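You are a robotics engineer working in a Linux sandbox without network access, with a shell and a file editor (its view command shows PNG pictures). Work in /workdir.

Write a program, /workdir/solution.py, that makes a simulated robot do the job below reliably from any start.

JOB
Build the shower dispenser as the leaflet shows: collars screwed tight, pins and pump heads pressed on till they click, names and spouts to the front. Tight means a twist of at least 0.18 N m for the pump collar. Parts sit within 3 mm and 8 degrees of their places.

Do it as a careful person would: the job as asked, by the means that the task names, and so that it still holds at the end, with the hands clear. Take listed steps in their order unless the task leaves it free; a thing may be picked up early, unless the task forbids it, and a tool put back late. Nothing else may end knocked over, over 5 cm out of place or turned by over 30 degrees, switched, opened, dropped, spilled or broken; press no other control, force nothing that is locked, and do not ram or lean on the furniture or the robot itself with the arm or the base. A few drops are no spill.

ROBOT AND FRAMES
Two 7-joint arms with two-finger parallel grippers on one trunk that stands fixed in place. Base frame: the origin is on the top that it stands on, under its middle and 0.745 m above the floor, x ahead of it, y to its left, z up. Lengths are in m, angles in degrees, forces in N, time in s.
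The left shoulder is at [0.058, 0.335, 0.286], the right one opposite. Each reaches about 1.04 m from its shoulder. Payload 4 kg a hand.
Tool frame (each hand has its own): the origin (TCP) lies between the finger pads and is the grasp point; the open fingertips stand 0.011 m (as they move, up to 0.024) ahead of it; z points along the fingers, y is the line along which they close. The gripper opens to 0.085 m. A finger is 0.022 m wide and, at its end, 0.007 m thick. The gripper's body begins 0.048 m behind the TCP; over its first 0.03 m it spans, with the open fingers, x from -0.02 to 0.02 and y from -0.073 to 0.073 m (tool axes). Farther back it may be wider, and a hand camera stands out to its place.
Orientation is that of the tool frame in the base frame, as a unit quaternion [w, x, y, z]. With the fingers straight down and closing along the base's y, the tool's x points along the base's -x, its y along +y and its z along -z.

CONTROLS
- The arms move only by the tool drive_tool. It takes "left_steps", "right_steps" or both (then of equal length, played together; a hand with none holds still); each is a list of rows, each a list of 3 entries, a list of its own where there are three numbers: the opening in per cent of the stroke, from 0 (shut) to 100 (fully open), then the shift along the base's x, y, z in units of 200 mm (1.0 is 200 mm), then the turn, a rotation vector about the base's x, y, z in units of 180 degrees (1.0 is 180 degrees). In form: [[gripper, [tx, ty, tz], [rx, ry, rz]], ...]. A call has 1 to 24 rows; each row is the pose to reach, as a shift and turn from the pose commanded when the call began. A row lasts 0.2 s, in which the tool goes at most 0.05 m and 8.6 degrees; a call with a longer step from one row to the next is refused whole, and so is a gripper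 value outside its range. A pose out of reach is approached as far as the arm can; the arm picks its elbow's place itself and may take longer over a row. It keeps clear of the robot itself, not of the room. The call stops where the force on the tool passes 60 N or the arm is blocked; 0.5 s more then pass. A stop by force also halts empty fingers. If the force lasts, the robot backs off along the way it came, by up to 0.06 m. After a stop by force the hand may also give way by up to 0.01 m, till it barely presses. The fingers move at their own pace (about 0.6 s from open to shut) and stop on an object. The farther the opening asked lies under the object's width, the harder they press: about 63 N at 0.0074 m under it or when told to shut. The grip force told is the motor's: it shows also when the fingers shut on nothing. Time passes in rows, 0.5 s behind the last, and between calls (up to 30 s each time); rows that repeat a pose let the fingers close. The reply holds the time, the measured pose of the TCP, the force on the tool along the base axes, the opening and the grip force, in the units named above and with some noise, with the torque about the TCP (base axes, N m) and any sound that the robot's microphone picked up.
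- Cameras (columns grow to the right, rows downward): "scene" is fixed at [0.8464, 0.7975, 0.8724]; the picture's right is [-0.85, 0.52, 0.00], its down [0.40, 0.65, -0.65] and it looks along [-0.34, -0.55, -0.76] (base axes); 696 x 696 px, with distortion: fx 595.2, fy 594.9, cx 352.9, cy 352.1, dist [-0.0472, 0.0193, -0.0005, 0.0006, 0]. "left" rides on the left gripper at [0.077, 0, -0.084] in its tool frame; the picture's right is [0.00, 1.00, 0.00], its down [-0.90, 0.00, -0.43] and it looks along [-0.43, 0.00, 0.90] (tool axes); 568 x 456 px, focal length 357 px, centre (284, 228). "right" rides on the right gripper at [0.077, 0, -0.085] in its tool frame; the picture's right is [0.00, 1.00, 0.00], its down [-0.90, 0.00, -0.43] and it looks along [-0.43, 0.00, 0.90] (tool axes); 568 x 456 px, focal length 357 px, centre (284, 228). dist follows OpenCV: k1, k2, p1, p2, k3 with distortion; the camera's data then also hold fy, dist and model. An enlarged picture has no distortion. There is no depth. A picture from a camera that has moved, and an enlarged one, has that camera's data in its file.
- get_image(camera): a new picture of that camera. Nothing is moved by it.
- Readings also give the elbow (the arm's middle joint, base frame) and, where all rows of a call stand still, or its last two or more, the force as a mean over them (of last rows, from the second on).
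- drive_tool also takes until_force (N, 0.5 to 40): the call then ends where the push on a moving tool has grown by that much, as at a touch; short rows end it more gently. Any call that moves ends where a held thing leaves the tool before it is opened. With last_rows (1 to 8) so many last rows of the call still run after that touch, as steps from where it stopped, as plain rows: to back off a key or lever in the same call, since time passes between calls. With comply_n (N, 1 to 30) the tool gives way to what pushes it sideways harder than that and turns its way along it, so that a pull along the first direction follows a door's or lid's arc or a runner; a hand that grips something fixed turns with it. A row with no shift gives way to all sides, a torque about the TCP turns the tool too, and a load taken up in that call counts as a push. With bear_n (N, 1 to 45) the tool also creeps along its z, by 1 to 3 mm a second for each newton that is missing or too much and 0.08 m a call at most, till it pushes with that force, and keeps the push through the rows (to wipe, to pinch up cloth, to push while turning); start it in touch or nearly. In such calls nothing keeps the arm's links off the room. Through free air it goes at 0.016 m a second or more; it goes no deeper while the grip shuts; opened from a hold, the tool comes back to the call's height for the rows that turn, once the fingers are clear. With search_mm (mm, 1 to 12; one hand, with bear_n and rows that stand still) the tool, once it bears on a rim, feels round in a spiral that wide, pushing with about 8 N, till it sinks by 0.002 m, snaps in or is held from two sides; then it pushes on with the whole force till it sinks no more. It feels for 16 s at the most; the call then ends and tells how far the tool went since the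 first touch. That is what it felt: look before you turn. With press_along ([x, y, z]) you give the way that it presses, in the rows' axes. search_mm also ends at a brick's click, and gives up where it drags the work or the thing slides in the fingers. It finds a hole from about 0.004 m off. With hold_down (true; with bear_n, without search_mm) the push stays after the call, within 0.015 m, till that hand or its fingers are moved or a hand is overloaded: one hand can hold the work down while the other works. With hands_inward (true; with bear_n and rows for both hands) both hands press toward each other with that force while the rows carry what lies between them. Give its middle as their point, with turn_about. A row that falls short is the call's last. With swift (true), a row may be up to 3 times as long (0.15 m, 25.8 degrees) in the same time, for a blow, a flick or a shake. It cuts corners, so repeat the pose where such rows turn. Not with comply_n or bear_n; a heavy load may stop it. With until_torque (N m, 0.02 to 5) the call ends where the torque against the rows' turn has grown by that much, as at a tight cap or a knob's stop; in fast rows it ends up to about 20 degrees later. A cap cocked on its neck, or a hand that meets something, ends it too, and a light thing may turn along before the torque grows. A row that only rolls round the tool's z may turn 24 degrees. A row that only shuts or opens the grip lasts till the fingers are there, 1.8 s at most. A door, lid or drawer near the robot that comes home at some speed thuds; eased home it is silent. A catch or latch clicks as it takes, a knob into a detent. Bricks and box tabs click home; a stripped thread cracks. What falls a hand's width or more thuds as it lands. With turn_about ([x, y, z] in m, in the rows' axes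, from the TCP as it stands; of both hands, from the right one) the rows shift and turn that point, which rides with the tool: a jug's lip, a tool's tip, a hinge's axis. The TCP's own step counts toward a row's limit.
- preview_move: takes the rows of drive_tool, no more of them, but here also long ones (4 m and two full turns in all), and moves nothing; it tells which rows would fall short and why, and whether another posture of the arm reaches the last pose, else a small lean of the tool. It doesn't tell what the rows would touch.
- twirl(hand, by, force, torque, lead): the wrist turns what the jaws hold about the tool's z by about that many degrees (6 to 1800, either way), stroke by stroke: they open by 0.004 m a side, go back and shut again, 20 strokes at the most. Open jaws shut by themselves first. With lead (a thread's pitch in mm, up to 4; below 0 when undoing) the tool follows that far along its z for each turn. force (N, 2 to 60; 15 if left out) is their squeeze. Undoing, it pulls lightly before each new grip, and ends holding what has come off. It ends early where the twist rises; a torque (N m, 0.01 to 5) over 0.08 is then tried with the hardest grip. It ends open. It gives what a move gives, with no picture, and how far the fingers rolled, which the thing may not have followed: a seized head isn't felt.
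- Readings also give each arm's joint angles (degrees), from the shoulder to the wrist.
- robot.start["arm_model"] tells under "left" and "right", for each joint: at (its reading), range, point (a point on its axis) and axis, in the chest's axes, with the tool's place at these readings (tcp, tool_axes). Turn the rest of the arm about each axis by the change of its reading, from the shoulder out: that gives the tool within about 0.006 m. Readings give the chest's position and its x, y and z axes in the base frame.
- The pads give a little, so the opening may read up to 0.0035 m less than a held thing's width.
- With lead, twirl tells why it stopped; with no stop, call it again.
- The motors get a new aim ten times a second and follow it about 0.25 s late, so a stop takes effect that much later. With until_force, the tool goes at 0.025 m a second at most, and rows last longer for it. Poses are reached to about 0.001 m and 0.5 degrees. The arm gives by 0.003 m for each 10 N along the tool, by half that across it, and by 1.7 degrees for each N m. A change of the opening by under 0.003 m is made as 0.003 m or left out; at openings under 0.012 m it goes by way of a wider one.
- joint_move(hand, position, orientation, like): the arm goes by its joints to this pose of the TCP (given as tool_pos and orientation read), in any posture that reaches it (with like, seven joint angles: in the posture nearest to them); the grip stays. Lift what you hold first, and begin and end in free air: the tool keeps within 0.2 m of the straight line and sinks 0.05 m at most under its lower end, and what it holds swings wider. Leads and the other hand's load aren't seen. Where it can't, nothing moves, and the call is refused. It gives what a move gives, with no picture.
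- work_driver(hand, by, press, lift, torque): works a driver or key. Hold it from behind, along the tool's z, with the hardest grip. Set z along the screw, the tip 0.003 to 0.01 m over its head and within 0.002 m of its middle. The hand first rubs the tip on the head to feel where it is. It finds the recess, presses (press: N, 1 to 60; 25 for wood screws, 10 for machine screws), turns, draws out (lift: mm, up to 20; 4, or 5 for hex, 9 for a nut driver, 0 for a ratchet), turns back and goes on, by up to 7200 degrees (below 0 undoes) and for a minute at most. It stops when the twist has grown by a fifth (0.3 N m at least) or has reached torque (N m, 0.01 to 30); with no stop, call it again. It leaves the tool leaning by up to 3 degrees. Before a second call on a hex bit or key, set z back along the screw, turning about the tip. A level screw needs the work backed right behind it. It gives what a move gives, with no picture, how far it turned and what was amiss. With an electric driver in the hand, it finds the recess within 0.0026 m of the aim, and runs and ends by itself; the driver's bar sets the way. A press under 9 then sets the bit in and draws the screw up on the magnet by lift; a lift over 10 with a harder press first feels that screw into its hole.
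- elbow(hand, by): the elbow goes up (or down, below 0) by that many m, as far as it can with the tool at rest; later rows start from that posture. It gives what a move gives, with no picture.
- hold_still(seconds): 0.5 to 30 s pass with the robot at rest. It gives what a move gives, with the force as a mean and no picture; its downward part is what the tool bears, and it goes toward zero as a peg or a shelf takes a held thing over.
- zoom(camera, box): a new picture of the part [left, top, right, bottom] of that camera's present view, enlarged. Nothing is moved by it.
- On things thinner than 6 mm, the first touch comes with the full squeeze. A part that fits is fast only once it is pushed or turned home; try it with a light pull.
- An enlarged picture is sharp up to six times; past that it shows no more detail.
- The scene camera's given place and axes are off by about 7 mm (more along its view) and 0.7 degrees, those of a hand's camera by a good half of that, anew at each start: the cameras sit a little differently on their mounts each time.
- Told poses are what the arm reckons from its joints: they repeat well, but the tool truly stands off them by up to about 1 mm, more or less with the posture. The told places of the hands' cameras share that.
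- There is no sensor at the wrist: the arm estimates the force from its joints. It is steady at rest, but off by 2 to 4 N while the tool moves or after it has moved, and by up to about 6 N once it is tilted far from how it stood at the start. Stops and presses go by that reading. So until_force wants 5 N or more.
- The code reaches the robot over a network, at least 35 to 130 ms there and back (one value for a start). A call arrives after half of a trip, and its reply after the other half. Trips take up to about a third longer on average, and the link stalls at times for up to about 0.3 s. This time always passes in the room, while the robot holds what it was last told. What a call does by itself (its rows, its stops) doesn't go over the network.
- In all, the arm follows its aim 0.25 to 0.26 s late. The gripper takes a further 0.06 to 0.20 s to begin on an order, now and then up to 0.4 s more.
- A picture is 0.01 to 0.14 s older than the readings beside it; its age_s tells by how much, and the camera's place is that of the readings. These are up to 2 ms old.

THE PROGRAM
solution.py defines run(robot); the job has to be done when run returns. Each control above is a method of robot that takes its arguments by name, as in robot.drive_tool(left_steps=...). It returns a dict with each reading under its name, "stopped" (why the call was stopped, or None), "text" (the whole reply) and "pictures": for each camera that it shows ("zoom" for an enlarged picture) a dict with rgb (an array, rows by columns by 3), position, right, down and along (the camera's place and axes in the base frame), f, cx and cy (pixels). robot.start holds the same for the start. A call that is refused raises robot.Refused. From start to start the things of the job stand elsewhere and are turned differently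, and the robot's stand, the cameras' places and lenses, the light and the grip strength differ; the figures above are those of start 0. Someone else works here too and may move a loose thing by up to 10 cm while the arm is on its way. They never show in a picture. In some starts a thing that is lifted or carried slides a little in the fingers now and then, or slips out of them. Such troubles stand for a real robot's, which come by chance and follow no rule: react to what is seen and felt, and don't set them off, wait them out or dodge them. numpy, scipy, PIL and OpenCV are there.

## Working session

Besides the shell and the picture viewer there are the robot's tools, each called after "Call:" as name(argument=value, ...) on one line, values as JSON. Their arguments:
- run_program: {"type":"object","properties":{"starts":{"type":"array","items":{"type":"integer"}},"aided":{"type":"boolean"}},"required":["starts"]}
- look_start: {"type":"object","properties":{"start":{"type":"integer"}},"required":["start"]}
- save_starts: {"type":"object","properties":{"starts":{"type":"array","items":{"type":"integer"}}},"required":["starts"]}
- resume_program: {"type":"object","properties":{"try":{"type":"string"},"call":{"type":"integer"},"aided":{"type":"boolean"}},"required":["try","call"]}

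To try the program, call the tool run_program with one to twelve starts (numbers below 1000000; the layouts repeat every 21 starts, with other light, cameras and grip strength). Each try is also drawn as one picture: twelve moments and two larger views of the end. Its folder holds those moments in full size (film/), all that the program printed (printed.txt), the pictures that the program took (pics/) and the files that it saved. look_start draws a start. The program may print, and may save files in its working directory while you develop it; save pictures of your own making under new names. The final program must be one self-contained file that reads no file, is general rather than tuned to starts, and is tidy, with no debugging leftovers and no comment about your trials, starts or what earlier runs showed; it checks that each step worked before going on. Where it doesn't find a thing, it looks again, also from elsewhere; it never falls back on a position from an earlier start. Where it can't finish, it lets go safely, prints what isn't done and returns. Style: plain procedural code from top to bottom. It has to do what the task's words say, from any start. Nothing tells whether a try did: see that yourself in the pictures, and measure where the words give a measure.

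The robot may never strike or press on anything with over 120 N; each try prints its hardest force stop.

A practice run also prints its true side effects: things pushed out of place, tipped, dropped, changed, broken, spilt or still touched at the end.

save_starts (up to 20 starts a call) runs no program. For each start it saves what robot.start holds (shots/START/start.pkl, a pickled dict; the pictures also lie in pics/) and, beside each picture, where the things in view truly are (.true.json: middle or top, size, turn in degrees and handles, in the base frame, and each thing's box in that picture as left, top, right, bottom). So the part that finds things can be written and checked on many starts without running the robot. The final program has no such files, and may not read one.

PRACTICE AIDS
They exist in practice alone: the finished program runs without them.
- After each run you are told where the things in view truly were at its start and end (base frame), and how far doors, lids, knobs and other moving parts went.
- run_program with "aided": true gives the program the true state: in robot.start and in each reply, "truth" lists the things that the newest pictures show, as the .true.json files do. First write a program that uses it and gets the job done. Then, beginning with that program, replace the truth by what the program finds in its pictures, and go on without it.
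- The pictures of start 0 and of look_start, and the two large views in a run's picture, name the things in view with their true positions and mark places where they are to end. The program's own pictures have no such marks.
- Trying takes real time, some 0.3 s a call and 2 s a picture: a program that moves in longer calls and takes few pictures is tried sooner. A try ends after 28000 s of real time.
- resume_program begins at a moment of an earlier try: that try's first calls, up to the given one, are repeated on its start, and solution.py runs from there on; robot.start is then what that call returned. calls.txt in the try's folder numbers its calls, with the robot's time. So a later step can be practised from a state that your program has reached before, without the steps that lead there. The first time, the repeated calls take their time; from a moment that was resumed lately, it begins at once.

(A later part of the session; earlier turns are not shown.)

```bash
cd /workdir && cat dev/p5_move.py dev/p7_plan.py
```

```text
# ---------------------------------------------------------------- what stands where

FIXED = {}
PARTS = []
CLOUDS = {}
TABLE = [box(-1500, 1500, -1500, 1500, -100, 0)], np.eye(4)
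BEHIND_TRUNK = [box(-1000, -20, -28, 28, 0, 1200)], np.eye(4)


def standing(*skip):
    """Solids and poses of all that is known to stand on the table, but for the given parts and their holders."""
    rest_of_kit = [p for p in PARTS if not any(p is s for s in skip)]
    return (list(FIXED.values()) + [(p['body']['solids'], p['pose']) for p in rest_of_kit if p['pose'] is not None]
            + [p['holder'] for p in rest_of_kit if p['holder']])


def support(point, margin=0.0):
    """The height of the mat or the table under a point, with the mat taken as wider by a margin."""
    mat, (x, y, _) = MAT['solids'][0], apply(inverse(FIXED['mat'][1]), point)
    return MAT_TOP if mat['lo'][0] - margin < x < mat['hi'][0] + margin and abs(y) < mat['hi'][1] + margin else 0.0


def arm_points(hand, q):
    """Points along the upper arm, the forearm and the wrist for rows of joint angles."""
    T, points, _ = forward(hand, q)
    knots = [points[:, 1], points[:, 3], points[:, 5], T[:, :3, 3] - 200 * T[:, :3, 2]]
    spans = (np.linspace(0.35, 1, 7), np.linspace(0.1, 1, 8), np.linspace(0.3, 1, 3))
    return np.concatenate([a + k * (b - a) for a, b, span in zip(knots, knots[1:], spans) for k in span])


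def arm_solids(hand):
    links = [box(x - 45, x + 45, y - 45, y + 45, z - 45, z + 45) for x, y, z in arm_points(hand, joints(hand))]
    return [(links, np.eye(4)), (HAND + fingers(width(hand)), tool(hand))]


def robot_feet():
    return [(TRUNK, np.eye(4))] + [([rod(48, 0, 330, *arm['shoulder'][:2])], np.eye(4)) for arm in ARMS.values()]


def surroundings(part=None):
    """All that a hand has to keep clear of while it holds or grips the part, but for the other arm."""
    return standing(part) + ([part['holder']] if part and part['holder'] else []) + [TABLE, BEHIND_TRUNK] + robot_feet()


def obstacles(hand, part=None):
    return surroundings(part) + arm_solids(HANDS[hand == 'left'])


def hand_cloud(opening):
    """Points on the gripper in the tool frame, each with the room that it needs."""
    key = round(opening * 2) / 2
    if key not in CLOUDS:
        solids = fingers(key)
        tips = [s for s in solids if s['hi'][2] > fingertip(key) - 10]
        groups = (skin(tips, 3.5), 0), (skin([s for s in solids if s['hi'][2] < fingertip(key) - 10], 8), 2), (skin(HAND, 12), 6)
        CLOUDS[key] = np.vstack([np.column_stack([points, np.full(len(points), need)]) for points, need in groups])
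    return CLOUDS[key]


def clearance(cloud, world, enough=25.0):
    """The least room between points, each with its need, and the solids of the world; enough at the most."""
    least, low, high = enough, (cloud[:, :3] - cloud[:, 3:]).min(0), (cloud[:, :3] + cloud[:, 3:]).max(0)
    for solids, T in world:
        hull = bounds(solids)
        reach = apply(T, corners(hull))
        if (reach.min(0) > high + least).any() or (reach.max(0) < low - least).any():
            continue
        near = cloud[cloud[:, 2] - cloud[:, 3] < reach[:, 2].max() + least]
        local = apply(inverse(T), near[:, :3])
        close = -depth_in(hull, local) - near[:, 3] < least
        if close.any():
            least = min(least, *((-depth_in(s, local[close]) - near[close, 3]).min() for s in solids if not s['cut']))
    return float(least)


def distances(points, world):
    """How far each point is from the nearest solid of the world, or 50 mm at the most."""
    least = np.full(len(points), 50.0)
    for solids, T in world:
        local = apply(inverse(T), points)
        if depth_in(bounds(solids), local).max() > -50:
            least = np.min([least] + [-depth_in(s, local) for s in solids if not s['cut']], 0)
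    return least


def part_cloud(part, step=6):
    points = skin(part['body']['solids'], step)
    return np.column_stack([points, np.zeros(len(points))])


def placed(cloud, poses):
    return np.vstack([np.column_stack([apply(T, cloud[:, :3]), cloud[:, 3]]) for T in poses])


def arm_cloud(hand, q):
    points = arm_points(hand, q)
    return np.column_stack([points, np.full(len(points), 60)])


# ---------------------------------------------------------------- moving

def drive(hand, poses, **options):
    """Lead the tool through the poses, one a row. Gives why it was stopped, or None."""
    arm = ARMS[hand]
    for row in range(0, len(poses), 24):
        aim, chunk = arm['aim'], poses[row:row + 24]
        rows = [[float(np.clip(arm['opening'] / STROKE * 100, 0, 100)), ((T[:3, 3] - aim[:3, 3]) / 200).tolist(),
                 (rotvec(T[:3, :3] @ aim[:3, :3].T) / np.pi).tolist()] for T in chunk]
        stopped = command('drive_tool', **{hand + '_steps': rows}, **options)['stopped']
        arm['aim'] = tool(hand) if stopped else chunk[-1]
        if stopped:
            return stopped
    return None


def glide(hand, T, pace=35.0, **options):
    """Go straight to T, by pace mm a row."""
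    start = ARMS[hand]['aim']
    far, turned = gap(start, T)
    count = int(max(far / pace, turned / 7)) + 1
    return drive(hand, [between(start, T, (k + 1) / count) for k in range(count)], **options)


def set_opening(hand, opening):
    ARMS[hand]['opening'] = float(np.clip(opening, 0, STROKE))
    drive(hand, [ARMS[hand]['aim']])


def open_to(hand, opening):
    if abs(opening - ARMS[hand]['opening']) > 2:
        set_opening(hand, opening)


def joint_path(a, b):
    return a + np.linspace(0, 1, int(np.abs(b - a).max() / 3) + 4)[:, None] * (b - a)


def stages(hand, a, b):
    """Postures that part the way from a to b so that the arm keeps to it: it would not where a way bows, sinks or sways a load."""
    poses = forward(hand, joint_path(a, b))[0]
    places, ups, shares = poses[:, :3, 3], poses[:, 2, :3], np.linspace(0, 1, len(poses))[:, None]
    bow = np.linalg.norm(places - places[0] - shares * (places[-1] - places[0]), axis=1).max()
    arc = np.radians(angle(ups[0], ups[-1]) + 0.1)
    sway = max(map(angle, ups, np.sin(arc - shares * arc) * ups[0] + np.sin(shares * arc) * ups[-1]))
    if bow > 140 or places[:, 2].min() < places[[0, -1], 2].min() - 30 or sway > 4 and STATE['reply'][hand + '_gripper_force'] > 5:
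        return stages(hand, a, (a + b) / 2) + stages(hand, (a + b) / 2, b)
    return [b]


def swing(hand, goal, halvings=2):
    """Go by the joints to the posture goal, in halves where the way is refused. Gives why it was stopped, or None."""
    for q in stages(hand, joints(hand), goal):
        T = forward(hand, q)[0][0]
        x, y, z, w = Rotation.from_matrix(T[:3, :3]).as_quat()
        try:
            stopped = command('joint_move', hand=hand, position=(T[:3, 3] / 1000).tolist(), orientation=[w, x, y, z], like=q.tolist())['stopped']
            ARMS[hand]['aim'] = tool(hand) if stopped else T
            STATE['bumps'] += 'blocked' in str(stopped)
        except STATE['robot'].Refused:
            stopped = (swing(hand, (q + joints(hand)) / 2, halvings - 1) or swing(hand, q, halvings - 1)) if halvings else 'refused'
        if stopped:
            return stopped
    return None


def lifted(hand, q, level):
    """The posture like q with the tool at the level, drawn in toward the shoulder as far as its reach asks."""
    arm, T = ARMS[hand], forward(hand, q)[0][0]
    if level < T[2, 3] + 1:
        return q
    goal = raised(T, level - T[2, 3])
    wrist = goal[:3, 3] - arm['lengths'][2] * goal[:3, 2] - arm['shoulder']
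    spare = np.sqrt(max((arm['lengths'][:2].sum() - 10) ** 2 - wrist[2] ** 2, 0)) - np.linalg.norm(wrist[:2])
    goal[:2, 3] += min(spare, 0) * unit(wrist[:2])
    for share in (0.33, 0.67, 1):
        q = settle(hand, np.atleast_2d(q), between(T, goal, share), 2)[0]
    return q


def way_room(hand, a, b, cloud, world):
    """The least room on the way by the joints from posture a to posture b."""
    path = joint_path(a, b)
    if room(hand, b) < min(room(hand, a), 1) - 0.1:
        return -100.0
    least = clearance(arm_cloud(hand, path), world)
    return least if least < 0 else min(least, clearance(placed(cloud, forward(hand, path)[0]), world))


def route(hand, start, ends, cloud, world, levels):
    """The postures over the start and over one of the ends between which the arm can swing; None if there are none."""
    best, found = 2.0, None
    for (up, down), end in itertools.product(levels, ends):
        a, b = lifted(hand, start, up), lifted(hand, end, down)
        least = way_room(hand, a, b, cloud, world)
        if least > best and min(way_room(hand, start, a, cloud, world), way_room(hand, b, end, cloud, world)) > -6:
            best, found = least, (a, b)
            if least > 16:
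                break
    return found


def ways_out(hand, cloud, world):
    """Roomy postures near the present one, on the way to which the arm gets no nearer to what cramps it."""
    def rooms(q):
        points = np.vstack([arm_cloud(hand, q), placed(cloud, forward(hand, q)[0])])
        return np.array([clearance(points, [thing], 20.0) for thing in world])

    start, chance = joints(hand), np.random.default_rng(0)
    least = np.minimum(rooms(start), 6) - 3
    for spread in np.linspace(8, 35, 400):
        q = start + chance.normal(0, spread, 7)
        if room(hand, q) > 10 and way_room(hand, q, q, cloud, world) > 15 and (rooms(joint_path(start, q)) > least).all():
            yield q


def travel(hand, T, part=None):
    """Bring the tool to T over all that is known, with the part that it holds. Tells whether it got there."""
    world, start = obstacles(hand, part), joints(hand)
    cloud = hand_cloud(width(hand))[::3]
    if part:
        cloud = np.vstack([cloud, placed(part_cloud(part, 8), [part['grip']])])
    far, turned = gap(tool(hand), T)
    if far < 90 and turned < 25:
        end = settle(hand, start[None], T)[0]
        if room(hand, end) > 8 and way_room(hand, start, end, cloud, world) > (2 if far < 25 else 6):
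            return not glide(hand, T)
    ends, costs = postures(hand, T)
    ends = ends[np.argsort(costs + np.abs(ends - start).max(1) / 150)]
    ends = [q for q in ends[:12] if clearance(arm_cloud(hand, q), world) > 0][:4]
    levels = [(z, z) for z in (0, 110, 145) * bool(part) + (180, 220, 270, 330, 400, 480)] + [(220, 0), (0, 220), (400, 0), (0, 400)]
    for q in itertools.chain([start], itertools.islice(ways_out(hand, cloud, world), 6)) if ends else ():
        over = route(hand, q, ends, cloud, world, levels)
        if over:
            stopped = (q is not start and swing(hand, q) or over[0] is not q and glide(hand, forward(hand, over[0])[0][0])
                       or swing(hand, over[1]) or gap(ARMS[hand]['aim'], T)[0] > 0.5 and glide(hand, T))
            return not stopped
    return False


def park(hand):
    """Take an arm up and aside, out of the other arm's way and of the scene camera's view."""
    shoulder = ARMS[hand]['shoulder']
    T = shift(shoulder[0], shoulder[1], 430) @ turn('z', 70 * np.sign(shoulder[1])) @ shift(340, 0, 0) @ turn('z', 180) @ DOWN
    return gap(tool(hand), T)[0] < 5 or travel(hand, T)
# ---------------------------------------------------------------- planning

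HOVER = 70.0
LET_GO = 4.5
PAD_SPOTS = ((0, 99, 0), (0, 2.5, 1.5), (0, 1.6, 2.2), (7, 4, 1.2), (-7, 4, 1.2), (9.5, 1.3, 3), (-9.5, 1.3, 3))
PARKED_ARM = [rod(55, 0, 720)]
GRASPS = {}
PLANNED = {}


def grasps(part):
    """All the ways to hold a part: the tool's poses and the fingertips' corners in the part's frame, the widths and the costs."""
    if part['kind'] not in GRASPS:
        rows = []
        for (point, line, across, depth), flip, tilt, (aside, deepest, extra) in itertools.product(part['grips'], (0, 180), range(-180, 180, 15), PAD_SPOTS):
            G = shift(*point) @ line @ turn('z', flip) @ DOWN @ turn('y', tilt) @ shift(aside, 0, min(depth, deepest) - fingertip(across))
            tips = apply(G, lattice((-11, 11), (-across / 2, across / 2), [fingertip(across)]))
            out_of_view = 1.2 * (apply(inverse(G), corners(part['body']))[:, 0].max() > 80)
            rows.append((G, tips, across, extra + out_of_view + np.linalg.norm(point - part['core']) / 25 + across / 30))
        GRASPS[part['kind']] = [np.array(column) for column in zip(*rows)]
    return GRASPS[part['kind']]


def once(function, T, *arguments):
    """Work a thing out for a tool pose only once while a plan is made."""
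    key = (function, (T[:3].round(2) + 0.0).tobytes()) + tuple(a for a in arguments if isinstance(a, (str, float)))
    if key not in PLANNED:
        PLANNED[key] = function(T, *arguments)
    return PLANNED[key]


def hand_room(T, across, opening, world):
    """The least room for a hand that comes to T along its fingers and closes there from opening to across."""
    there = np.vstack([hand_cloud(opening), hand_cloud(across + 2)[::2]])
    least = clearance(placed(there, [T]), world, 5.0)
    if least < 0:
        return least
    return min(least, clearance(placed(hand_cloud(opening)[::2], [T @ shift(0, 0, -back) for back in (12, 35, HOVER)]), world, 5.0))


def way_in(T, across, world):
    """How wide to open for a grasp, and what the lack of room costs; None where there is no room."""
    options = []
    for spare in (16, 10, 6):
        least = hand_room(T, across, across + spare, world)
        if least > 0.35:
            options.append((1.5 / (0.5 + least) + 8 / spare, across + spare))
        if least > 0.9 or least < -6:
            break
    return min(options, default=None)


def release_height(T, across, drop, world):
    """How far over the pose T the hand has room to let go; None where that is more than drop."""
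    height = 0.0
    while height <= drop:
        least = hand_room(raised(T, height), across, across + LET_GO, world)
        if least > 0.45:
            return height
        height += max(0.8 - least, 0.7)
    return None


def arm_cost(T, hand, world):
    """What the easiest posture costs in which the arm reaches T and keeps clear."""
    other = [(PARKED_ARM, shift(*ARMS[HANDS[hand == 'left']]['shoulder'][:2], 0))]
    for q, cost in itertools.islice(zip(*postures(hand, T)), 8):
        if clearance(arm_cloud(hand, q), world + other, 1.0) > 0:
            return cost + 0.3 * np.abs(q - joints(hand)).max() / 90
    return np.inf


def lift_height(part):
    """How far a part has to rise to be clear of its holder, of the dispenser and of its neighbours."""
    cloud, world = part_cloud(part), surroundings(part)
    return next((up for up in range(25, 130, 10) if clearance(placed(cloud, [raised(part['pose'], up)]), world) > 8), 25)


def goals_at(part, T, way=None):
    """The poses that leave a part the same as at T; way is how it lies there, None in its place."""
    limits = dict(entry=10, drop=2.0, lean=77) if way else {key: part[key] for key in ('entry', 'drop', 'lean')}
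    return [dict(limits, pose=T @ turn('z', yaw), way=way) for yaw in np.arange(0, 360, 360 / (part['turns'] or 12))]


def landing(part, hand, G, across, goal, world):
    """What it costs to put a part that is held by G at a goal, and how high over it to let go."""
    T = goal['pose'] @ G
    height = once(release_height, T, float(across), float(goal['drop']), world)
    if height is None or part['clicks'] and not goal['way'] and apply(G, [0, 0, fingertip(across)])[0] > 25:
        return np.inf, None
    return height / 8 + max(once(arm_cost, raised(T, up), hand, world) for up in (0, goal['entry'] + 35)), height


def mishaps(part, hand, hold):
    """What a grasp costs for being like those that the hand has tried in vain."""
    gaps = [gap(hold, T) for h, T in part['failed'] if h == hand]
    return sum(8 * max(1 - far / 80 - turned / 60, 0) for far, turned in gaps)


def best_leg(part, T, lift, goals, world, bound=np.inf):
    """The cheapest way, under the bound, to take a part that lies at T to one of the goals; None if there is none."""
    if not goals:
        return None
    G, tips, across, price = grasps(part)
    upward = T[2, :3] @ G[:, :3, :3]
    usable = np.flatnonzero((upward[:, 2] < -0.22) & (np.abs(upward[:, 1]) < 0.6)
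                            & (apply(T, tips)[..., 2].min(1) > support(apply(T, part['core'])) + 0.3))
    ends = np.array([goal['pose'][2, :3] for goal in goals]) @ G[usable, :3, :3]
    leans = [np.degrees(np.arccos(np.clip(-z, -1, 1))) for z in (upward[usable, 2:], ends[..., 2])]
    plain = price[usable, None] + sum(lean / 20 + (lean / 45) ** 2 for lean in leans)
    plain[(leans[1] > goals[0]['lean']) | (np.abs(ends[..., 1]) > 0.15)] = np.inf
    best, with_part = None, world + [(part['body']['solids'], T)]
    for row, column in zip(*np.unravel_index(np.argsort(plain, axis=None), plain.shape)):
        i, goal = usable[row], goals[column]
        if plain[row, column] + 0.8 >= bound:
            break
        hold = T @ G[i]
        opening = once(way_in, hold, float(across[i]), with_part)
        for hand in HANDS * (opening is not None):
            cost = plain[row, column] + opening[0] + (hand != STATE['busy']) + mishaps(part, hand, hold)
            if cost < bound:
                cost += max(once(arm_cost, pose, hand, world) for pose in (hold, hold @ shift(0, 0, -HOVER), raised(hold, lift)))
            if cost < bound:
                more, height = landing(part, hand, G[i], across[i], goal, world)
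                if cost + more < bound:
                    bound = cost + more
                    best = dict(cost=bound, hand=hand, G=G[i], across=across[i], opening=opening[1], goal=goal, height=height)
    return best


def free_spots(world, count=2):
    """Places on the mat that have the most room round them."""
    spots = apply(FIXED['mat'][1], lattice(range(-20, 170, 25), range(-330, 331, 30), [0]))
    things = [thing for thing in world if thing is not FIXED['mat'] and thing is not TABLE]
    worth = np.array([clearance(np.column_stack([p + [[0, 0, 5], [0, 0, 40]], [0, 0]]), things, 95.0) for p in spots])
    worth -= 0.04 * np.linalg.norm(spots - WORK[:3, 3], axis=1)
    chosen = []
    for _ in range(count):
        chosen.append(spots[worth.argmax()])
        worth[np.linalg.norm(spots - chosen[-1], axis=1) < 130] = -1e3
    return chosen


def stopovers(part, world):
    """Poses on the mat in which a part could be put down on its way, each with its way of lying."""
    cloud, things = part_cloud(part), [thing for thing in world if thing is not FIXED['mat'] and thing is not TABLE]
    for spot, way, flip in itertools.product(free_spots(world), part['rests'], (0, 180)):
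        pose = way['pose'] @ turn('z', flip)
        if placed(cloud, [pose])[:, 2].min() < 1 and (not flip or part['kind'] == 'plate' and pose[2, 2] < 0.9):
            core = apply(pose, part['core'])
            for yaw in headings(part, way)[::4]:
                T = shift(*spot) @ turn('z', yaw + heading(WORK[:, 0])) @ shift(-core[0], -core[1], 0) @ pose
                points = placed(cloud, [T])
                if clearance(points, things) > 6 and all(support(p) for p in points[::40, :3]):
                    yield T, way


def due(part):
    """Whether a part is the next in the leaflet's order."""
    return part is next(p for p in PARTS if not p['done'])


def by_stopover(part, lift, stops, goals, world, bound):
    """The first leg of the cheapest way, under the bound, that leads over one of the stops to one of the goals; None if there is none."""
    best = None
    for T, way in stops:
        leg = best_leg(part, part['pose'], lift, goals_at(part, T, way), world, bound - 3)
        onward = leg and best_leg(part, T, 25, goals, world, min(bound - leg['cost'], 30))
        if onward:
            best, bound = leg, leg['cost'] + onward['cost'] - 1.2
    return best


def plan(part, earlier=None):
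    """The next leg of a part's way: straight to its place, or else to a stopover from which it can go on.

    A part whose turn has not come goes to a stopover. The stopover of an earlier plan is kept while it serves.
    """
    PLANNED.clear()
    world, goals, lift = surroundings(part), goals_at(part, WORK @ part['place']), lift_height(part)
    if earlier and earlier['goal']['way']:
        best = best_leg(part, part['pose'], lift, goals_at(part, earlier['goal']['pose'], earlier['goal']['way']), world, earlier['cost'] + 3)
        if best:
            return best
    best = best_leg(part, part['pose'], lift, goals, world) if due(part) else None
    if best and best['cost'] < 16:
        return best
    stops = list(stopovers(part, world))
    if not best and not best_leg(part, part['pose'], lift, [goal for T, way in stops for goal in goals_at(part, T, way)], world):
        return None
    for _ in range(3):
        best = by_stopover(part, lift, stops, goals, world, best['cost'] - 8 if best else np.inf) or best
        if best:
            break
        goals = [goal for T, way in stops if best_leg(part, T, 25, goals, world, 17) for goal in goals_at(part, T, way)]
    return best
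```

```bash
cd /workdir && cat dev/p6_look.py
```

```text
# ---------------------------------------------------------------- looking

LENSES = {}
CASTS = {}
MAT_COLOUR = np.array([-0.085, 0, -0.085])
PLAIN, CERTAIN, SURE, DOUBTFUL, LIKELY = 0.86, 0.8, 0.72, 0.62, 0.55


def lens(name):
    """A camera's whole view as the camera stands now, without a new picture."""
    return dict(LENSES[name], told=tool(name) @ MOUNT) if name in HANDS else LENSES[name]


def white_balance(view):
    """Note a camera's colour cast by how it has shown the bare mat so far."""
    casts = CASTS.setdefault(view['name'], [])
    if len(view['mat']) > 250:
        colour = np.median(np.log(sample(view['rgb'], view['mat']) + 6.0), 0)
        casts.append(np.clip(colour - colour[1] - MAT_COLOUR, -0.12, 0.12))
    if casts:
        view['cast'] = np.median(casts, 0)


def snap(name, points=None):
    """A new picture without distortion: the part of the view round the points, or all of it."""
    if not STATE['steady']:
        command('hold_still', seconds=0.5)
    whole = lens(name)
    size = np.array(whole['rgb'].shape[1::-1], float)
    middle, half = size / 2, size / 2
    if points is not None:
        pixels = np.clip(project(whole, points), 0, size)
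        half = size / 2 * np.clip((np.ptp(pixels, axis=0) / size).max() + 0.04, 1 / 6, 1)
        middle = np.clip((pixels.min(0) + pixels.max(0)) / 2, half, size - half)
    window = np.r_[middle - half, middle + half].round().astype(int).tolist()
    view = as_view(command('zoom', camera=name, box=window)['pictures']['zoom'], name)
    if name in HANDS:
        view['tool'] = frame(tool(name)[:3, 3], view['told'][:3, :3] @ MOUNT[:3, :3].T)
        view.update(told=view['tool'] @ MOUNT, blockers=[(fingers(width(name)), view['tool'])])
    else:
        view['blockers'] = arm_solids('left') + arm_solids('right') + robot_feet()
    if 'mat' in FIXED:
        h, w = view['rgb'].shape[:2]
        pixels = lattice(range(6, w, 12), range(6, h, 12))
        ground = on_level(view, pixels, MAT_TOP + 1)
        bare = depth_in(MAT['solids'][0], apply(inverse(FIXED['mat'][1]), ground) - [0, 0, 3]) > 0
        view['mat'] = pixels[bare & ~covered(view, ground, standing())]
        white_balance(view)
    return view


def around(body, T, margin=6):
    """The corners of a box round a shape."""
    return apply(T, corners(body, margin))


def correct_eye(view, seen, true):
    """Set a camera's mount right by a thing that it saw at one pose and that truly has another."""
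    EYES[view['name']] = inverse(view['told']) @ true @ inverse(seen) @ camera(view)


def calibrate(hand):
    """Find how a hand's camera sits, from where it sees the finger pads at three openings."""
    pairs = []
    for opening in (30, 58, STROKE):
        set_opening(hand, opening)
        shown = pads(width(hand))
        view = snap(hand, around(shown, tool(hand), 5))
        pairs.append((dict(view, blockers=[]), pads(width(hand))))
    T = view['tool']
    shifts = lattice(np.arange(-12, 13), np.arange(-12, 13), np.arange(-12, 13, 2)) @ camera(view)[:3, :3].T
    scores = sum(scan(shot, shown, T, shifts, 0.8) for shot, shown in pairs[1:])
    trials = [fit(pairs, shift(*shifts[k]) @ T, (8, 8, 8, 0.5, 0.5, 0.5), (1.5, 1.2, 1, 0.6, 0.4), prior=T) for k in np.argsort(-scores)[:8]]
    seen, share, _ = fit(pairs, max(trials, key=lambda t: t[1])[0], (8, 8, 8, 1, 1, 1), (1, 0.7, 0.5, 0.4, 0.3, 0.3, 0.3), prior=T)
    correct_eye(view, seen, T)
    return share > 0.55


def viewpoints(hand, point, distance, part):
    """Tool poses from which the hand's camera looks at a point, the easiest to reach first; a part there should not be hidden."""
    world, found, leans = obstacles(hand), [], (20, 0, 35)
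    for lean, yaw in itertools.product(leans, range(0, 360, 30)):
        T = shift(*point) @ turn('z', yaw) @ DOWN @ turn('y', lean) @ inverse(MOUNT @ shift(0, 0, distance))
        q, cost = postures(hand, T)
        if len(q) and clearance(np.vstack([placed(hand_cloud(STROKE)[::3], [T]), arm_cloud(hand, q[0])]), world) > 15:
            eye = dict(name=hand, told=T @ MOUNT, blockers=[])
            if not covered(eye, np.array([point]) + [0, 0, 30], [FIXED['leaflet']])[0]:
                blocked = covered(eye, apply(part['pose'], part['body']['P']), standing(part)).mean() if part else 0
                found.append((cost[0] + np.abs(q[0] - joints(hand)).max() / 100 + leans.index(lean) * 0.7 + 6 * blocked, T))
    return [T for _, T in sorted(found, key=first)]


def look_from(point, distance, skip=0, part=None):
    """Bring a hand's camera over a point, passing over the easiest views if told to. Gives the hand, or None."""
    for hand in sorted(HANDS, key=lambda h: abs(np.linalg.norm(ARMS[h]['shoulder'][:2] - point[:2]) - 450) - 150 * (h == STATE['busy'])):
        poses = viewpoints(hand, point, distance, part)
        for T in (poses[skip:] + poses[:skip])[:3]:
            if use(hand) and travel(hand, T):
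                open_to(hand, STROKE)
                return hand
    return None


def use(hand):
    """Make a hand the working one, and park the other."""
    STATE['busy'] = hand
    return park(HANDS[hand == 'left'])


def levelled(T):
    return shift(T[0, 3], T[1, 3], MAT_TOP) @ turn('z', heading(T[:, 0]))


def set_base(T):
    WORK[:] = T
    FIXED['base'] = BASE['solids'] + STOPS, T


WORK = np.eye(4)


def find_workplace():
    """Find the mat, the dispenser's base and the leaflet, and set the scene camera right by the base."""
    view = snap('scene')
    score, mat = search(view, MAT, 'mat', shift(0, 0, MAT_TOP), about_z(range(0, 180, 3)), np.array([400.0, 0]), 550)
    if score < 0.5:
        return False
    mat = fit([(view, MAT)], mat, (30, 30, 0, 0, 0, 5), (15, 10, 6, 4, 3))[0]
    near = snap('scene', around(MAT, mat, 0) * [0.6, 0.6, 1] + apply(mat, MAT['core']) * [0.4, 0.4, 0])
    tries = []
    for way in (mat, mat @ shift(*MAT['core']) @ turn('z', 180) @ shift(*-MAT['core'])):
        T = search(near, BASE, 'paper', shift(0, 0, MAT_TOP), about_z(heading(way[:, 0]) + np.arange(-12, 13, 4)), apply(way, BASE['core']), 60)[1]
        if T is not None:
            T = fit([(near, BASE)], T, (9, 9, 0, 0, 0, 3), (4, 3, 2, 2, 1.5, 1))[0]
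            tries.append((agreement(near, BASE, 'paper', T), way, T))
    score, mat, seen = max(tries, key=first, default=(0, None, None))
    if score < LIKELY:
        return False
    close = snap('scene', around(BASE, seen))
    seen = fit([(close, BASE)], align(close, BASE, seen, 1.2, (-1, 0, 1)), (9, 9, 20, 1, 1, 2), (2, 2, 1.5, 1.2, 1, 0.7, 0.5, 0.5))[0]
    set_base(seen)
    FIXED['mat'] = MAT['solids'], mat
    if not find_leaflet(view):
        return False
    for attempt in range(3):
        hand = look_from(apply(WORK, BASE['core']), 300, 3 * attempt)
        if hand:
            above = snap(hand, around(BASE, WORK, 25))
            T = search(above, BASE, 'paper', shift(0, 0, MAT_TOP), about_z(heading(WORK[:, 0]) + np.arange(-4, 5, 2)), apply(WORK, BASE['core']), 45)[1]
            if T is not None:
                T = align(above, BASE, align(above, BASE, T, 2, (-2, -1, 0, 1, 2)), 0.8, (-0.5, 0, 0.5))
                T = fit([(above, BASE)], T, (9, 9, 2, 0.1, 0.1, 3), (2, 1.5, 1.2, 1, 0.7, 0.5, 0.4))[0]
                if agreement(above, BASE, 'paper', T) > LIKELY:
                    break
    else:
        return False
    set_base(levelled(T))
    correct_eye(close, seen, WORK)
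    mat = shift(*(WORK @ inverse(seen) @ mat)[:2, 3], MAT_TOP) @ turn('z', heading(WORK[:, 0]))
    FIXED['mat'] = MAT['solids'], fit([(view, MAT)], mat, (20, 20, 0, 0, 0, 3), (12, 8, 5, 3, 2))[0]
    return find_leaflet(view)


def find_leaflet(view):
    FIXED.pop('leaflet', None)
    score, T = search(view, LEAFLET, 'paper', LEANING, about_z(heading(WORK[:, 0]) + np.arange(-24, 25, 2)), apply(WORK, [-200, 0, 0]), 140)
    if score < 0.5:
        return False
    FIXED['leaflet'] = [box(-14, 3, -214, 214, -5, 302)], fit([(view, LEAFLET)], T, (20, 20, 0, 0, 0, 5), (10, 7, 5, 4, 3))[0]
    return True


def headings(part, way, step=7.5):
    """The turns about the vertical under which a part that lies in this way looks different."""
    if abs(way['pose'][2, 2]) < 0.99:
        return np.arange(0, 360, step)
    return np.arange(0, 360 / part['turns'], step) if part['turns'] else [0]


def colour_of(part, way):
    return 'wood' if way['by_holder'] else part['colour']


def rating(view, part, way, T, others):
    """How well a part that lies in a way at T agrees with a view, and what share of it the view shows."""
    score = agreement(view, way['body'], colour_of(part, way), T, others)
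    ring = unit(lattice((-2, -1, 1, 2), (-2, -1, 1, 2), [0]))
    if way['by_holder']:
        score *= 1 - 0.5 * sample(likeness(view, 'wood'), project(view, apply(T, 4 * ring + [0, 0, 5]))).mean()
    if part['kind'] == 'head' and T[2, 2] > 0.8:
        middle, rim = (np.median(sample(view['rgb'], project(view, apply(T, r * ring + [0, 0, 18])))) + 6 for r in (2, 8))
        score *= 0.7 + 0.3 * ramp(middle / rim, 0.55, 0.75)
    if part['colour'] == 'white' and way is part['anyhow']:
        inner = apply(T, 0.7 * part['body']['P'][::5] + 0.3 * part['core'])
        score *= ramp(sample(likeness(view, 'white'), project(view, inner)).mean(), 0.2, 0.6)
    return score, share_shown(view, way['body'], T, others)


def doubt(view, part, T):
    """What it takes off a part's agreement at T that the view shows other, known things there."""
    rest_of_kit = [p for p in PARTS if p is not part and p['pose'] is not None]
    core, others = apply(T, part['core']), standing(part)
    for twin in rest_of_kit:
        if (twin['kind'], twin['colour']) == (part['kind'], part['colour']) and np.linalg.norm(on_level(view, project(view, where(twin)), core[2]) - core) < 8:
            return 1.0
    if part['name'] not in view['like']:
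        shapes = [(BASE, WORK), (MAT_RIM, FIXED['mat'][1])] + [(p['detail'], p['pose']) for p in rest_of_kit]
        view['like'][part['name']] = [np.vstack(column) for column in zip(*(edge_points(view, body, U, others)[1:3] for body, U in shapes))]
    known, known_normal = view['like'][part['name']]
    pixels, normal = edge_points(view, part['body'], T, others)[1:3]
    scale, apart = view['f'] / np.linalg.norm(core - camera(view)[:3, 3]), pixels[:, None] - known
    same = (np.abs((apart * known_normal).sum(2)) < scale + 0.5) & (np.linalg.norm(apart, axis=2) < 2.2 * scale + 1) & (np.abs(normal @ known_normal.T) > 0.9)
    return 0.5 * max(np.average(same.any(1), weights=fair_shares(normal)) - 0.1, 0) if len(pixels) else 1.0


def leeway(part, way, T):
    """How far a fit may shift and turn a part that lies in a way."""
    lean = 4 if part['turns'] == 0 and abs(T[2, 2]) < 0.9 else 0.2
    return (5, 5, 6, 6, 6, 6) if way is part['anyhow'] else (5, 5, 0.4 if part['size'] > 100 else 0.1, lean, lean, 8)


def refine(view, part, way, T, others):
    """Fit a part that lies in the given way to a view, from near its pose. Gives how well it agrees, and the pose."""
    body, spread, reaches = way['body'], leeway(part, way, T), (1.2, 0.9, 0.6, 0.4)
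    if way is part['anyhow']:
        rough = [(silhouette(view, part['colour']), body)]
        for reach in np.geomspace(part['size'] / 14, 1.2, 4):
            T = fit(rough, T, spread, (reach, reach), others)[0]
    else:
        yaws = np.arange(-4, 5) * np.clip(200 / part['size'], 1, 2) if len(headings(part, way)) > 1 else (0,)
        T, reaches = align(view, body, T, max(part['size'] / 220, 0.5), yaws, others), (1.6,) + reaches
    T = fit([(view, body)], T, spread, reaches, others)[0]
    score, shown = rating(view, part, way, T, others)
    return score * ramp(shown, 0.15, 0.62), T


def recognise(part, view, spot, radius):
    """How a part lies that a view shows within radius of a spot: how well it agrees, the way of lying, and the pose."""
    others, best, pixel = standing(part), (0.0, None, None), project(view, spot)
    cloud, step = part_cloud(part), 2.5 if part['turns'] == 2 else 7.5
    firm = standing(*[p for p in PARTS if not p['done']])
    for way, level, fineness in itertools.product(part['rests'], (MAT_TOP, 0.0), (120, 190) if part['turns'] == 2 else (120,)):
        pose = raised(way['pose'], level)
        centre = on_level(view, pixel, apply(pose, part['core'])[2]) + (apply(pose, way['body']['core']) - apply(pose, part['core']))
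        if level in (support(centre, -radius - 4), support(centre, radius + 4)):
            score, T = search(view, way['body'], colour_of(part, way), pose, about_z(headings(part, way, step)), centre, radius, others, fineness)
            if score > 0.35:
                score, T = refine(view, part, way, T, others)
                points = placed(cloud, [T])
                score -= 0.04 * (way is not part['rests'][0]) + 0.2 * (level > support(apply(T, part['core']), 4)) + 0.07 * (clearance(points, others) < -4)
                if score > max(best[0], 0.4) and clearance(points, firm) > -4:
                    best = max(best, (score - doubt(view, part, T), way, T), key=first)
    return best


def leanings(part):
    """Turns that bring all the sides of a part to the top that look different."""
    turns = 4 if part['kind'] == 'plate' else part['turns']
    return [turn('y', tilt) @ turn('z', roll) for tilt in range(0, 181, 15)
            for roll in np.linspace(0, 360 / max(turns, 1), int(24 * np.sin(np.radians(tilt)) / turns) + 1 if turns else 1, endpoint=False)]


def tipped(part, T, axis, degrees):
    """The pose T turned about one of a part's axes through its core."""
    return T @ shift(*part['core']) @ turn(axis, degrees) @ shift(*-part['core'])


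def unsteady(part, T, others):
    """How far a part at T floats over what is under it, and what its not resting there takes off its agreement."""
    points = apply(T, part_cloud(part, 3 + part['size'] / 60)[:, :3])
    apart = distances(points, others + [TABLE])
    feet = points[apart < max(apart.min(), 0) + 4, :2] - apply(T, part['core'])[:2]
    overhang = -(feet @ unit(lattice(range(-2, 3), range(-2, 3))).T).max(0).min()
    return apart.min(), 0.2 * ramp(overhang, 3, 12)


def refine_anyhow(view, part, T, others):
    """Like refine, for a part that may lie at any slant; it has to rest on something and not be about to topple."""
    score, T = refine(view, part, part['anyhow'], T, others)
    floating = unsteady(part, T, others)[0]
    T = shift(*unit(T[:3, 3] - camera(view)[:3, 3]) * np.clip(floating, -10, 10)) @ T
    return score - 0.07 - 0.2 * ramp(abs(floating), 5, 20) - unsteady(part, T, others)[1] - (doubt(view, part, T) if score > 0.45 else 0), T


def weigh(views, part, way, T):
    """Fit a part that lies in a way to views from two sides. Gives how well it agrees with them, the way and the pose."""
    if way is None:
        return 0.0, None, None
    body, others, less = way['body'], standing(part), 0.03 * (way is not part['rests'][0])
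    if way is part['anyhow']:
        shifts = np.vstack([np.outer(range(-30, 31), unit(apply(T, part['core']) - camera(view)[:3, 3])) for view in views])
        T = shift(*shifts[sum(scan(view, body, T, shifts, 1, others) for view in views).argmax()]) @ T
    T = fit([(view, body) for view in views], T, leeway(part, way, T), (2.5, 2, 1.6, 1.2, 0.9, 0.6, 0.4), others)[0]
    if way is part['anyhow']:
        less = 0.06 + 0.2 * ramp(abs(unsteady(part, T, others)[0]), 5, 15)
    scores, shown = np.array([rating(view, part, way, T, others) for view in views]).T
    scores -= [doubt(view, part, T) for view in views]
    return scores @ shown / max(shown.sum(), 0.01) * ramp(shown.max(), 0.15, 0.55) - less, way, T


def recognise_anyhow(part, view, spot):
    """Like recognise, for a part that lies aslant on an edge or on other things."""
    others, leans = standing(part), np.array(leanings(part))
    starts = [search(view, part['body'], part['colour'], shift(*spot - part['core']), yaw @ leans, spot, 0.25 * part['size'], others, 45)[1]
              for yaw in about_z(range(0, 360, 15))]
    found = [(0.0, None)]
    for _ in range(3):
        found = sorted(found + [refine_anyhow(view, part, T, others) for T in starts if T is not None], key=first, reverse=True)
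        if not 0.42 < found[0][0] < PLAIN:
            break
        leaders = [T for k, (_, T) in enumerate(found) if T is not None and all(gap(T, U)[1] > 5 for _, U in found[:k] if U is not None)][:3]
        starts = [tipped(part, T, axis, 10 * side) for T in leaders for axis in 'xyz' for side in SIDES]
    return found[0][0], None if found[0][1] is None else part['anyhow'], found[0][1]


def read_label(part, view, T):
    """Of the four poses in which a name plate fills the same room as at T, the one that has its label where the view shows it."""
    eye, options = camera(view)[:3, 3], []
    before = WORK if part['pose'] is None else part['pose']
    for flip in (np.eye(4), turn('z', 180), turn('x', 180), turn('y', 180)):
        U = T @ shift(0, 0, 15) @ flip @ shift(0, 0, -15)
        facing = unit(apply(inverse(U), eye) - [0, 0, 15])[0]
        points = lattice([2.9 * np.sign(facing)], range(-15, 16, 2), LABEL_ROWS + [30 - z for z in LABEL_ROWS])
        pixels = project(view, apply(U, points))
        shown = in_picture(view, pixels) & ~covered(view, apply(U, points), standing(part) + [part['holder']] * bool(part['holder']))
        wrong = np.abs(1 - sample(likeness(view, part['colour']), pixels) - (facing > 0) * (points[:, 2] > 15))
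        options.append((ramp(abs(facing), 0.15, 0.35) * np.mean(wrong * shown) + gap(U, before)[1] / 2000, U))
    return min(options, key=first)[1]


def put_down(part, way, T, view=None):
    """Note that a part lies at T."""
    if way and way['holder'] and (not part['holder'] or way['holder'][0]['edges'] or gap(part['holder'][1], T)[0] < 15):
        part['holder'] = way['holder'], T
    if part['kind'] == 'bar' and T[2, 2] < 0:
        T = tipped(part, T, 'x', 180)
    if part['kind'] == 'trough' and view and T[2, 2] < -0.8:
        closed, hollow = (agreement(view, part['body'], 'white', U, standing(part)) for U in (T, tipped(part, T, 'x', 180)))
        if hollow > closed - 0.08:
            way, T = way if way is part['anyhow'] else part['rests'][0], tipped(part, T, 'x', 180)
    if part['turns'] == 0:
        level = unit(np.cross([0, 0, 1] if abs(T[2, 2]) < 0.98 else -WORK[:3, 0], T[:3, 2]))
        T = frame(T[:3, 3], np.column_stack([np.cross(level, T[:3, 2]), level, T[:3, 2]]))
    part.update(pose=read_label(part, view, T) if view and part['kind'] == 'plate' else T, rest=way)


def where(part):
    return apply(part['pose'], part['core'])


def candidates(part, way, view, spots):
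    """The likeliest poses round the spots for a part that lies in a way, each with a rough score."""
    others, turns = standing(part), about_z(headings(part, way))
    hits = [search(view, way['body'], colour_of(part, way), raised(way['pose'], c[2]), turns, c, TILE / 2, others) for c in spots]
    hits = [(score - doubt(view, part, T), T) for score, T in sorted(hits, key=first, reverse=True)[:9]
            if score > 0.42 and apply(inverse(WORK) @ T, part['core'])[0] < TABLE_FRONT]
    return [hit for hit in sorted(hits, key=first, reverse=True)[:5] if hit[0] > 0.38]


def landfall(part, view, point):
    """Where a part that is seen at a point comes to rest, going along the line of sight."""
    ray, world = unit(point - camera(view)[:3, 3]), standing(part) + [TABLE]
    need = min(part['body']['hi'] - part['body']['lo']) / 2 + 2
    steps = (point + t * ray for t in range(-30, 200, 3))
    return next((p for p in steps if clearance(np.array([[*p, need]]), world) < 0), point)


def sighting(part, close, score, way, T):
    """What a close view shows of a part; it counts for less at a spot where something else was taken for the part before."""
    errors = sum(np.linalg.norm(apply(T, part['core']) - spot) < 10 for spot in part['mistaken']) if way else 0
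    return score - 0.12 * errors, way, T, close


def seek(part, view, spots, least=SURE, anyhow=False):
    """Search a view for a part round the spots, and make sure of it in an enlarged picture. With anyhow, it may lie at any slant."""
    best, tried, hints = (least, None), [], []
    spots = spots[in_picture(view, project(view, spots), -view['f'] * 80 / camera(view)[2, 3])]
    for way in part['rests']:
        for score, T in candidates(part, way, view, spots) if best[0] < CERTAIN else ():
            core = apply(T, part['core'])
            hints += [(score - np.linalg.norm(core - part['lost_near']) / 2000, core)] if anyhow and not way['by_holder'] else []
            new = best[0] < CERTAIN and all(np.linalg.norm(core - c) > 0.2 * part['size'] for c in tried)
            if new and refine(view, part, way, T, standing(part))[0] > 0.4:
                tried.append(core)
                close = snap(view['name'], around(way['body'], T, 20))
                best = max(best, sighting(part, close, *recognise(part, close, core, min(0.4 * part['size'], 30))), key=first)
    tried = []
    for _, core in sorted(hints, key=first, reverse=True) if anyhow else ():
        core = landfall(part, view, core)
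        if best[0] < CERTAIN and len(tried) < 3 and all(np.linalg.norm(core - c) > 0.25 * part['size'] for c in tried):
            tried.append(core)
            close = snap(view['name'], core + (0.4 * part['size'] + 12) * lattice(SIDES, SIDES, SIDES))
            best = max(best, sighting(part, close, *recognise_anyhow(part, close, core)), key=first)
    if best[1] is not None:
        put_down(part, *best[1:])
    return best[1] is not None


TILE = 110.0


def tiles(centre, count):
    """Spots on the mat or the table, count of them to each side of a centre."""
    steps = range(-count, count + 1)
    return np.array([[*spot[:2], support(spot)] for spot in centre + TILE * lattice(steps, steps, [0])])


def over_dispenser():
    return apply(WORK, lattice((-20, 90), (-110, 0, 110), [95]))


def regions(anyhow):
    """Spots that cover the mat, and spots that cover the table round it; with anyhow also the top of the dispenser."""
    spots = tiles(WORK[:3, 3], 7)
    spots = spots[apply(inverse(WORK), spots)[:, 0] < TABLE_FRONT + 60]
    outside = -depth_in(MAT['solids'][0], apply(inverse(FIXED['mat'][1]), spots))
    return [spots[outside < 70]] + [over_dispenser()] * anyhow + [spots[(outside >= 70) & (outside < 290)]]


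def overview():
    """The scene camera's view of the workplace, with the arms out of the way."""
    for hand in HANDS:
        park(hand)
    return snap('scene', apply(WORK, lattice((-250, 220), (-560, 420), [0])))


def survey(parts):
    """Look for the parts with the scene camera, the big ones first."""
    view = overview()
    for spots in regions(False):
        for part in sorted(parts, key=lambda p: -np.prod(p['body']['hi'] - p['body']['lo']) * (1 + 9 * (p['kind'] == 'bottle'))):
            if part['pose'] is None:
                seek(part, view, spots)
```

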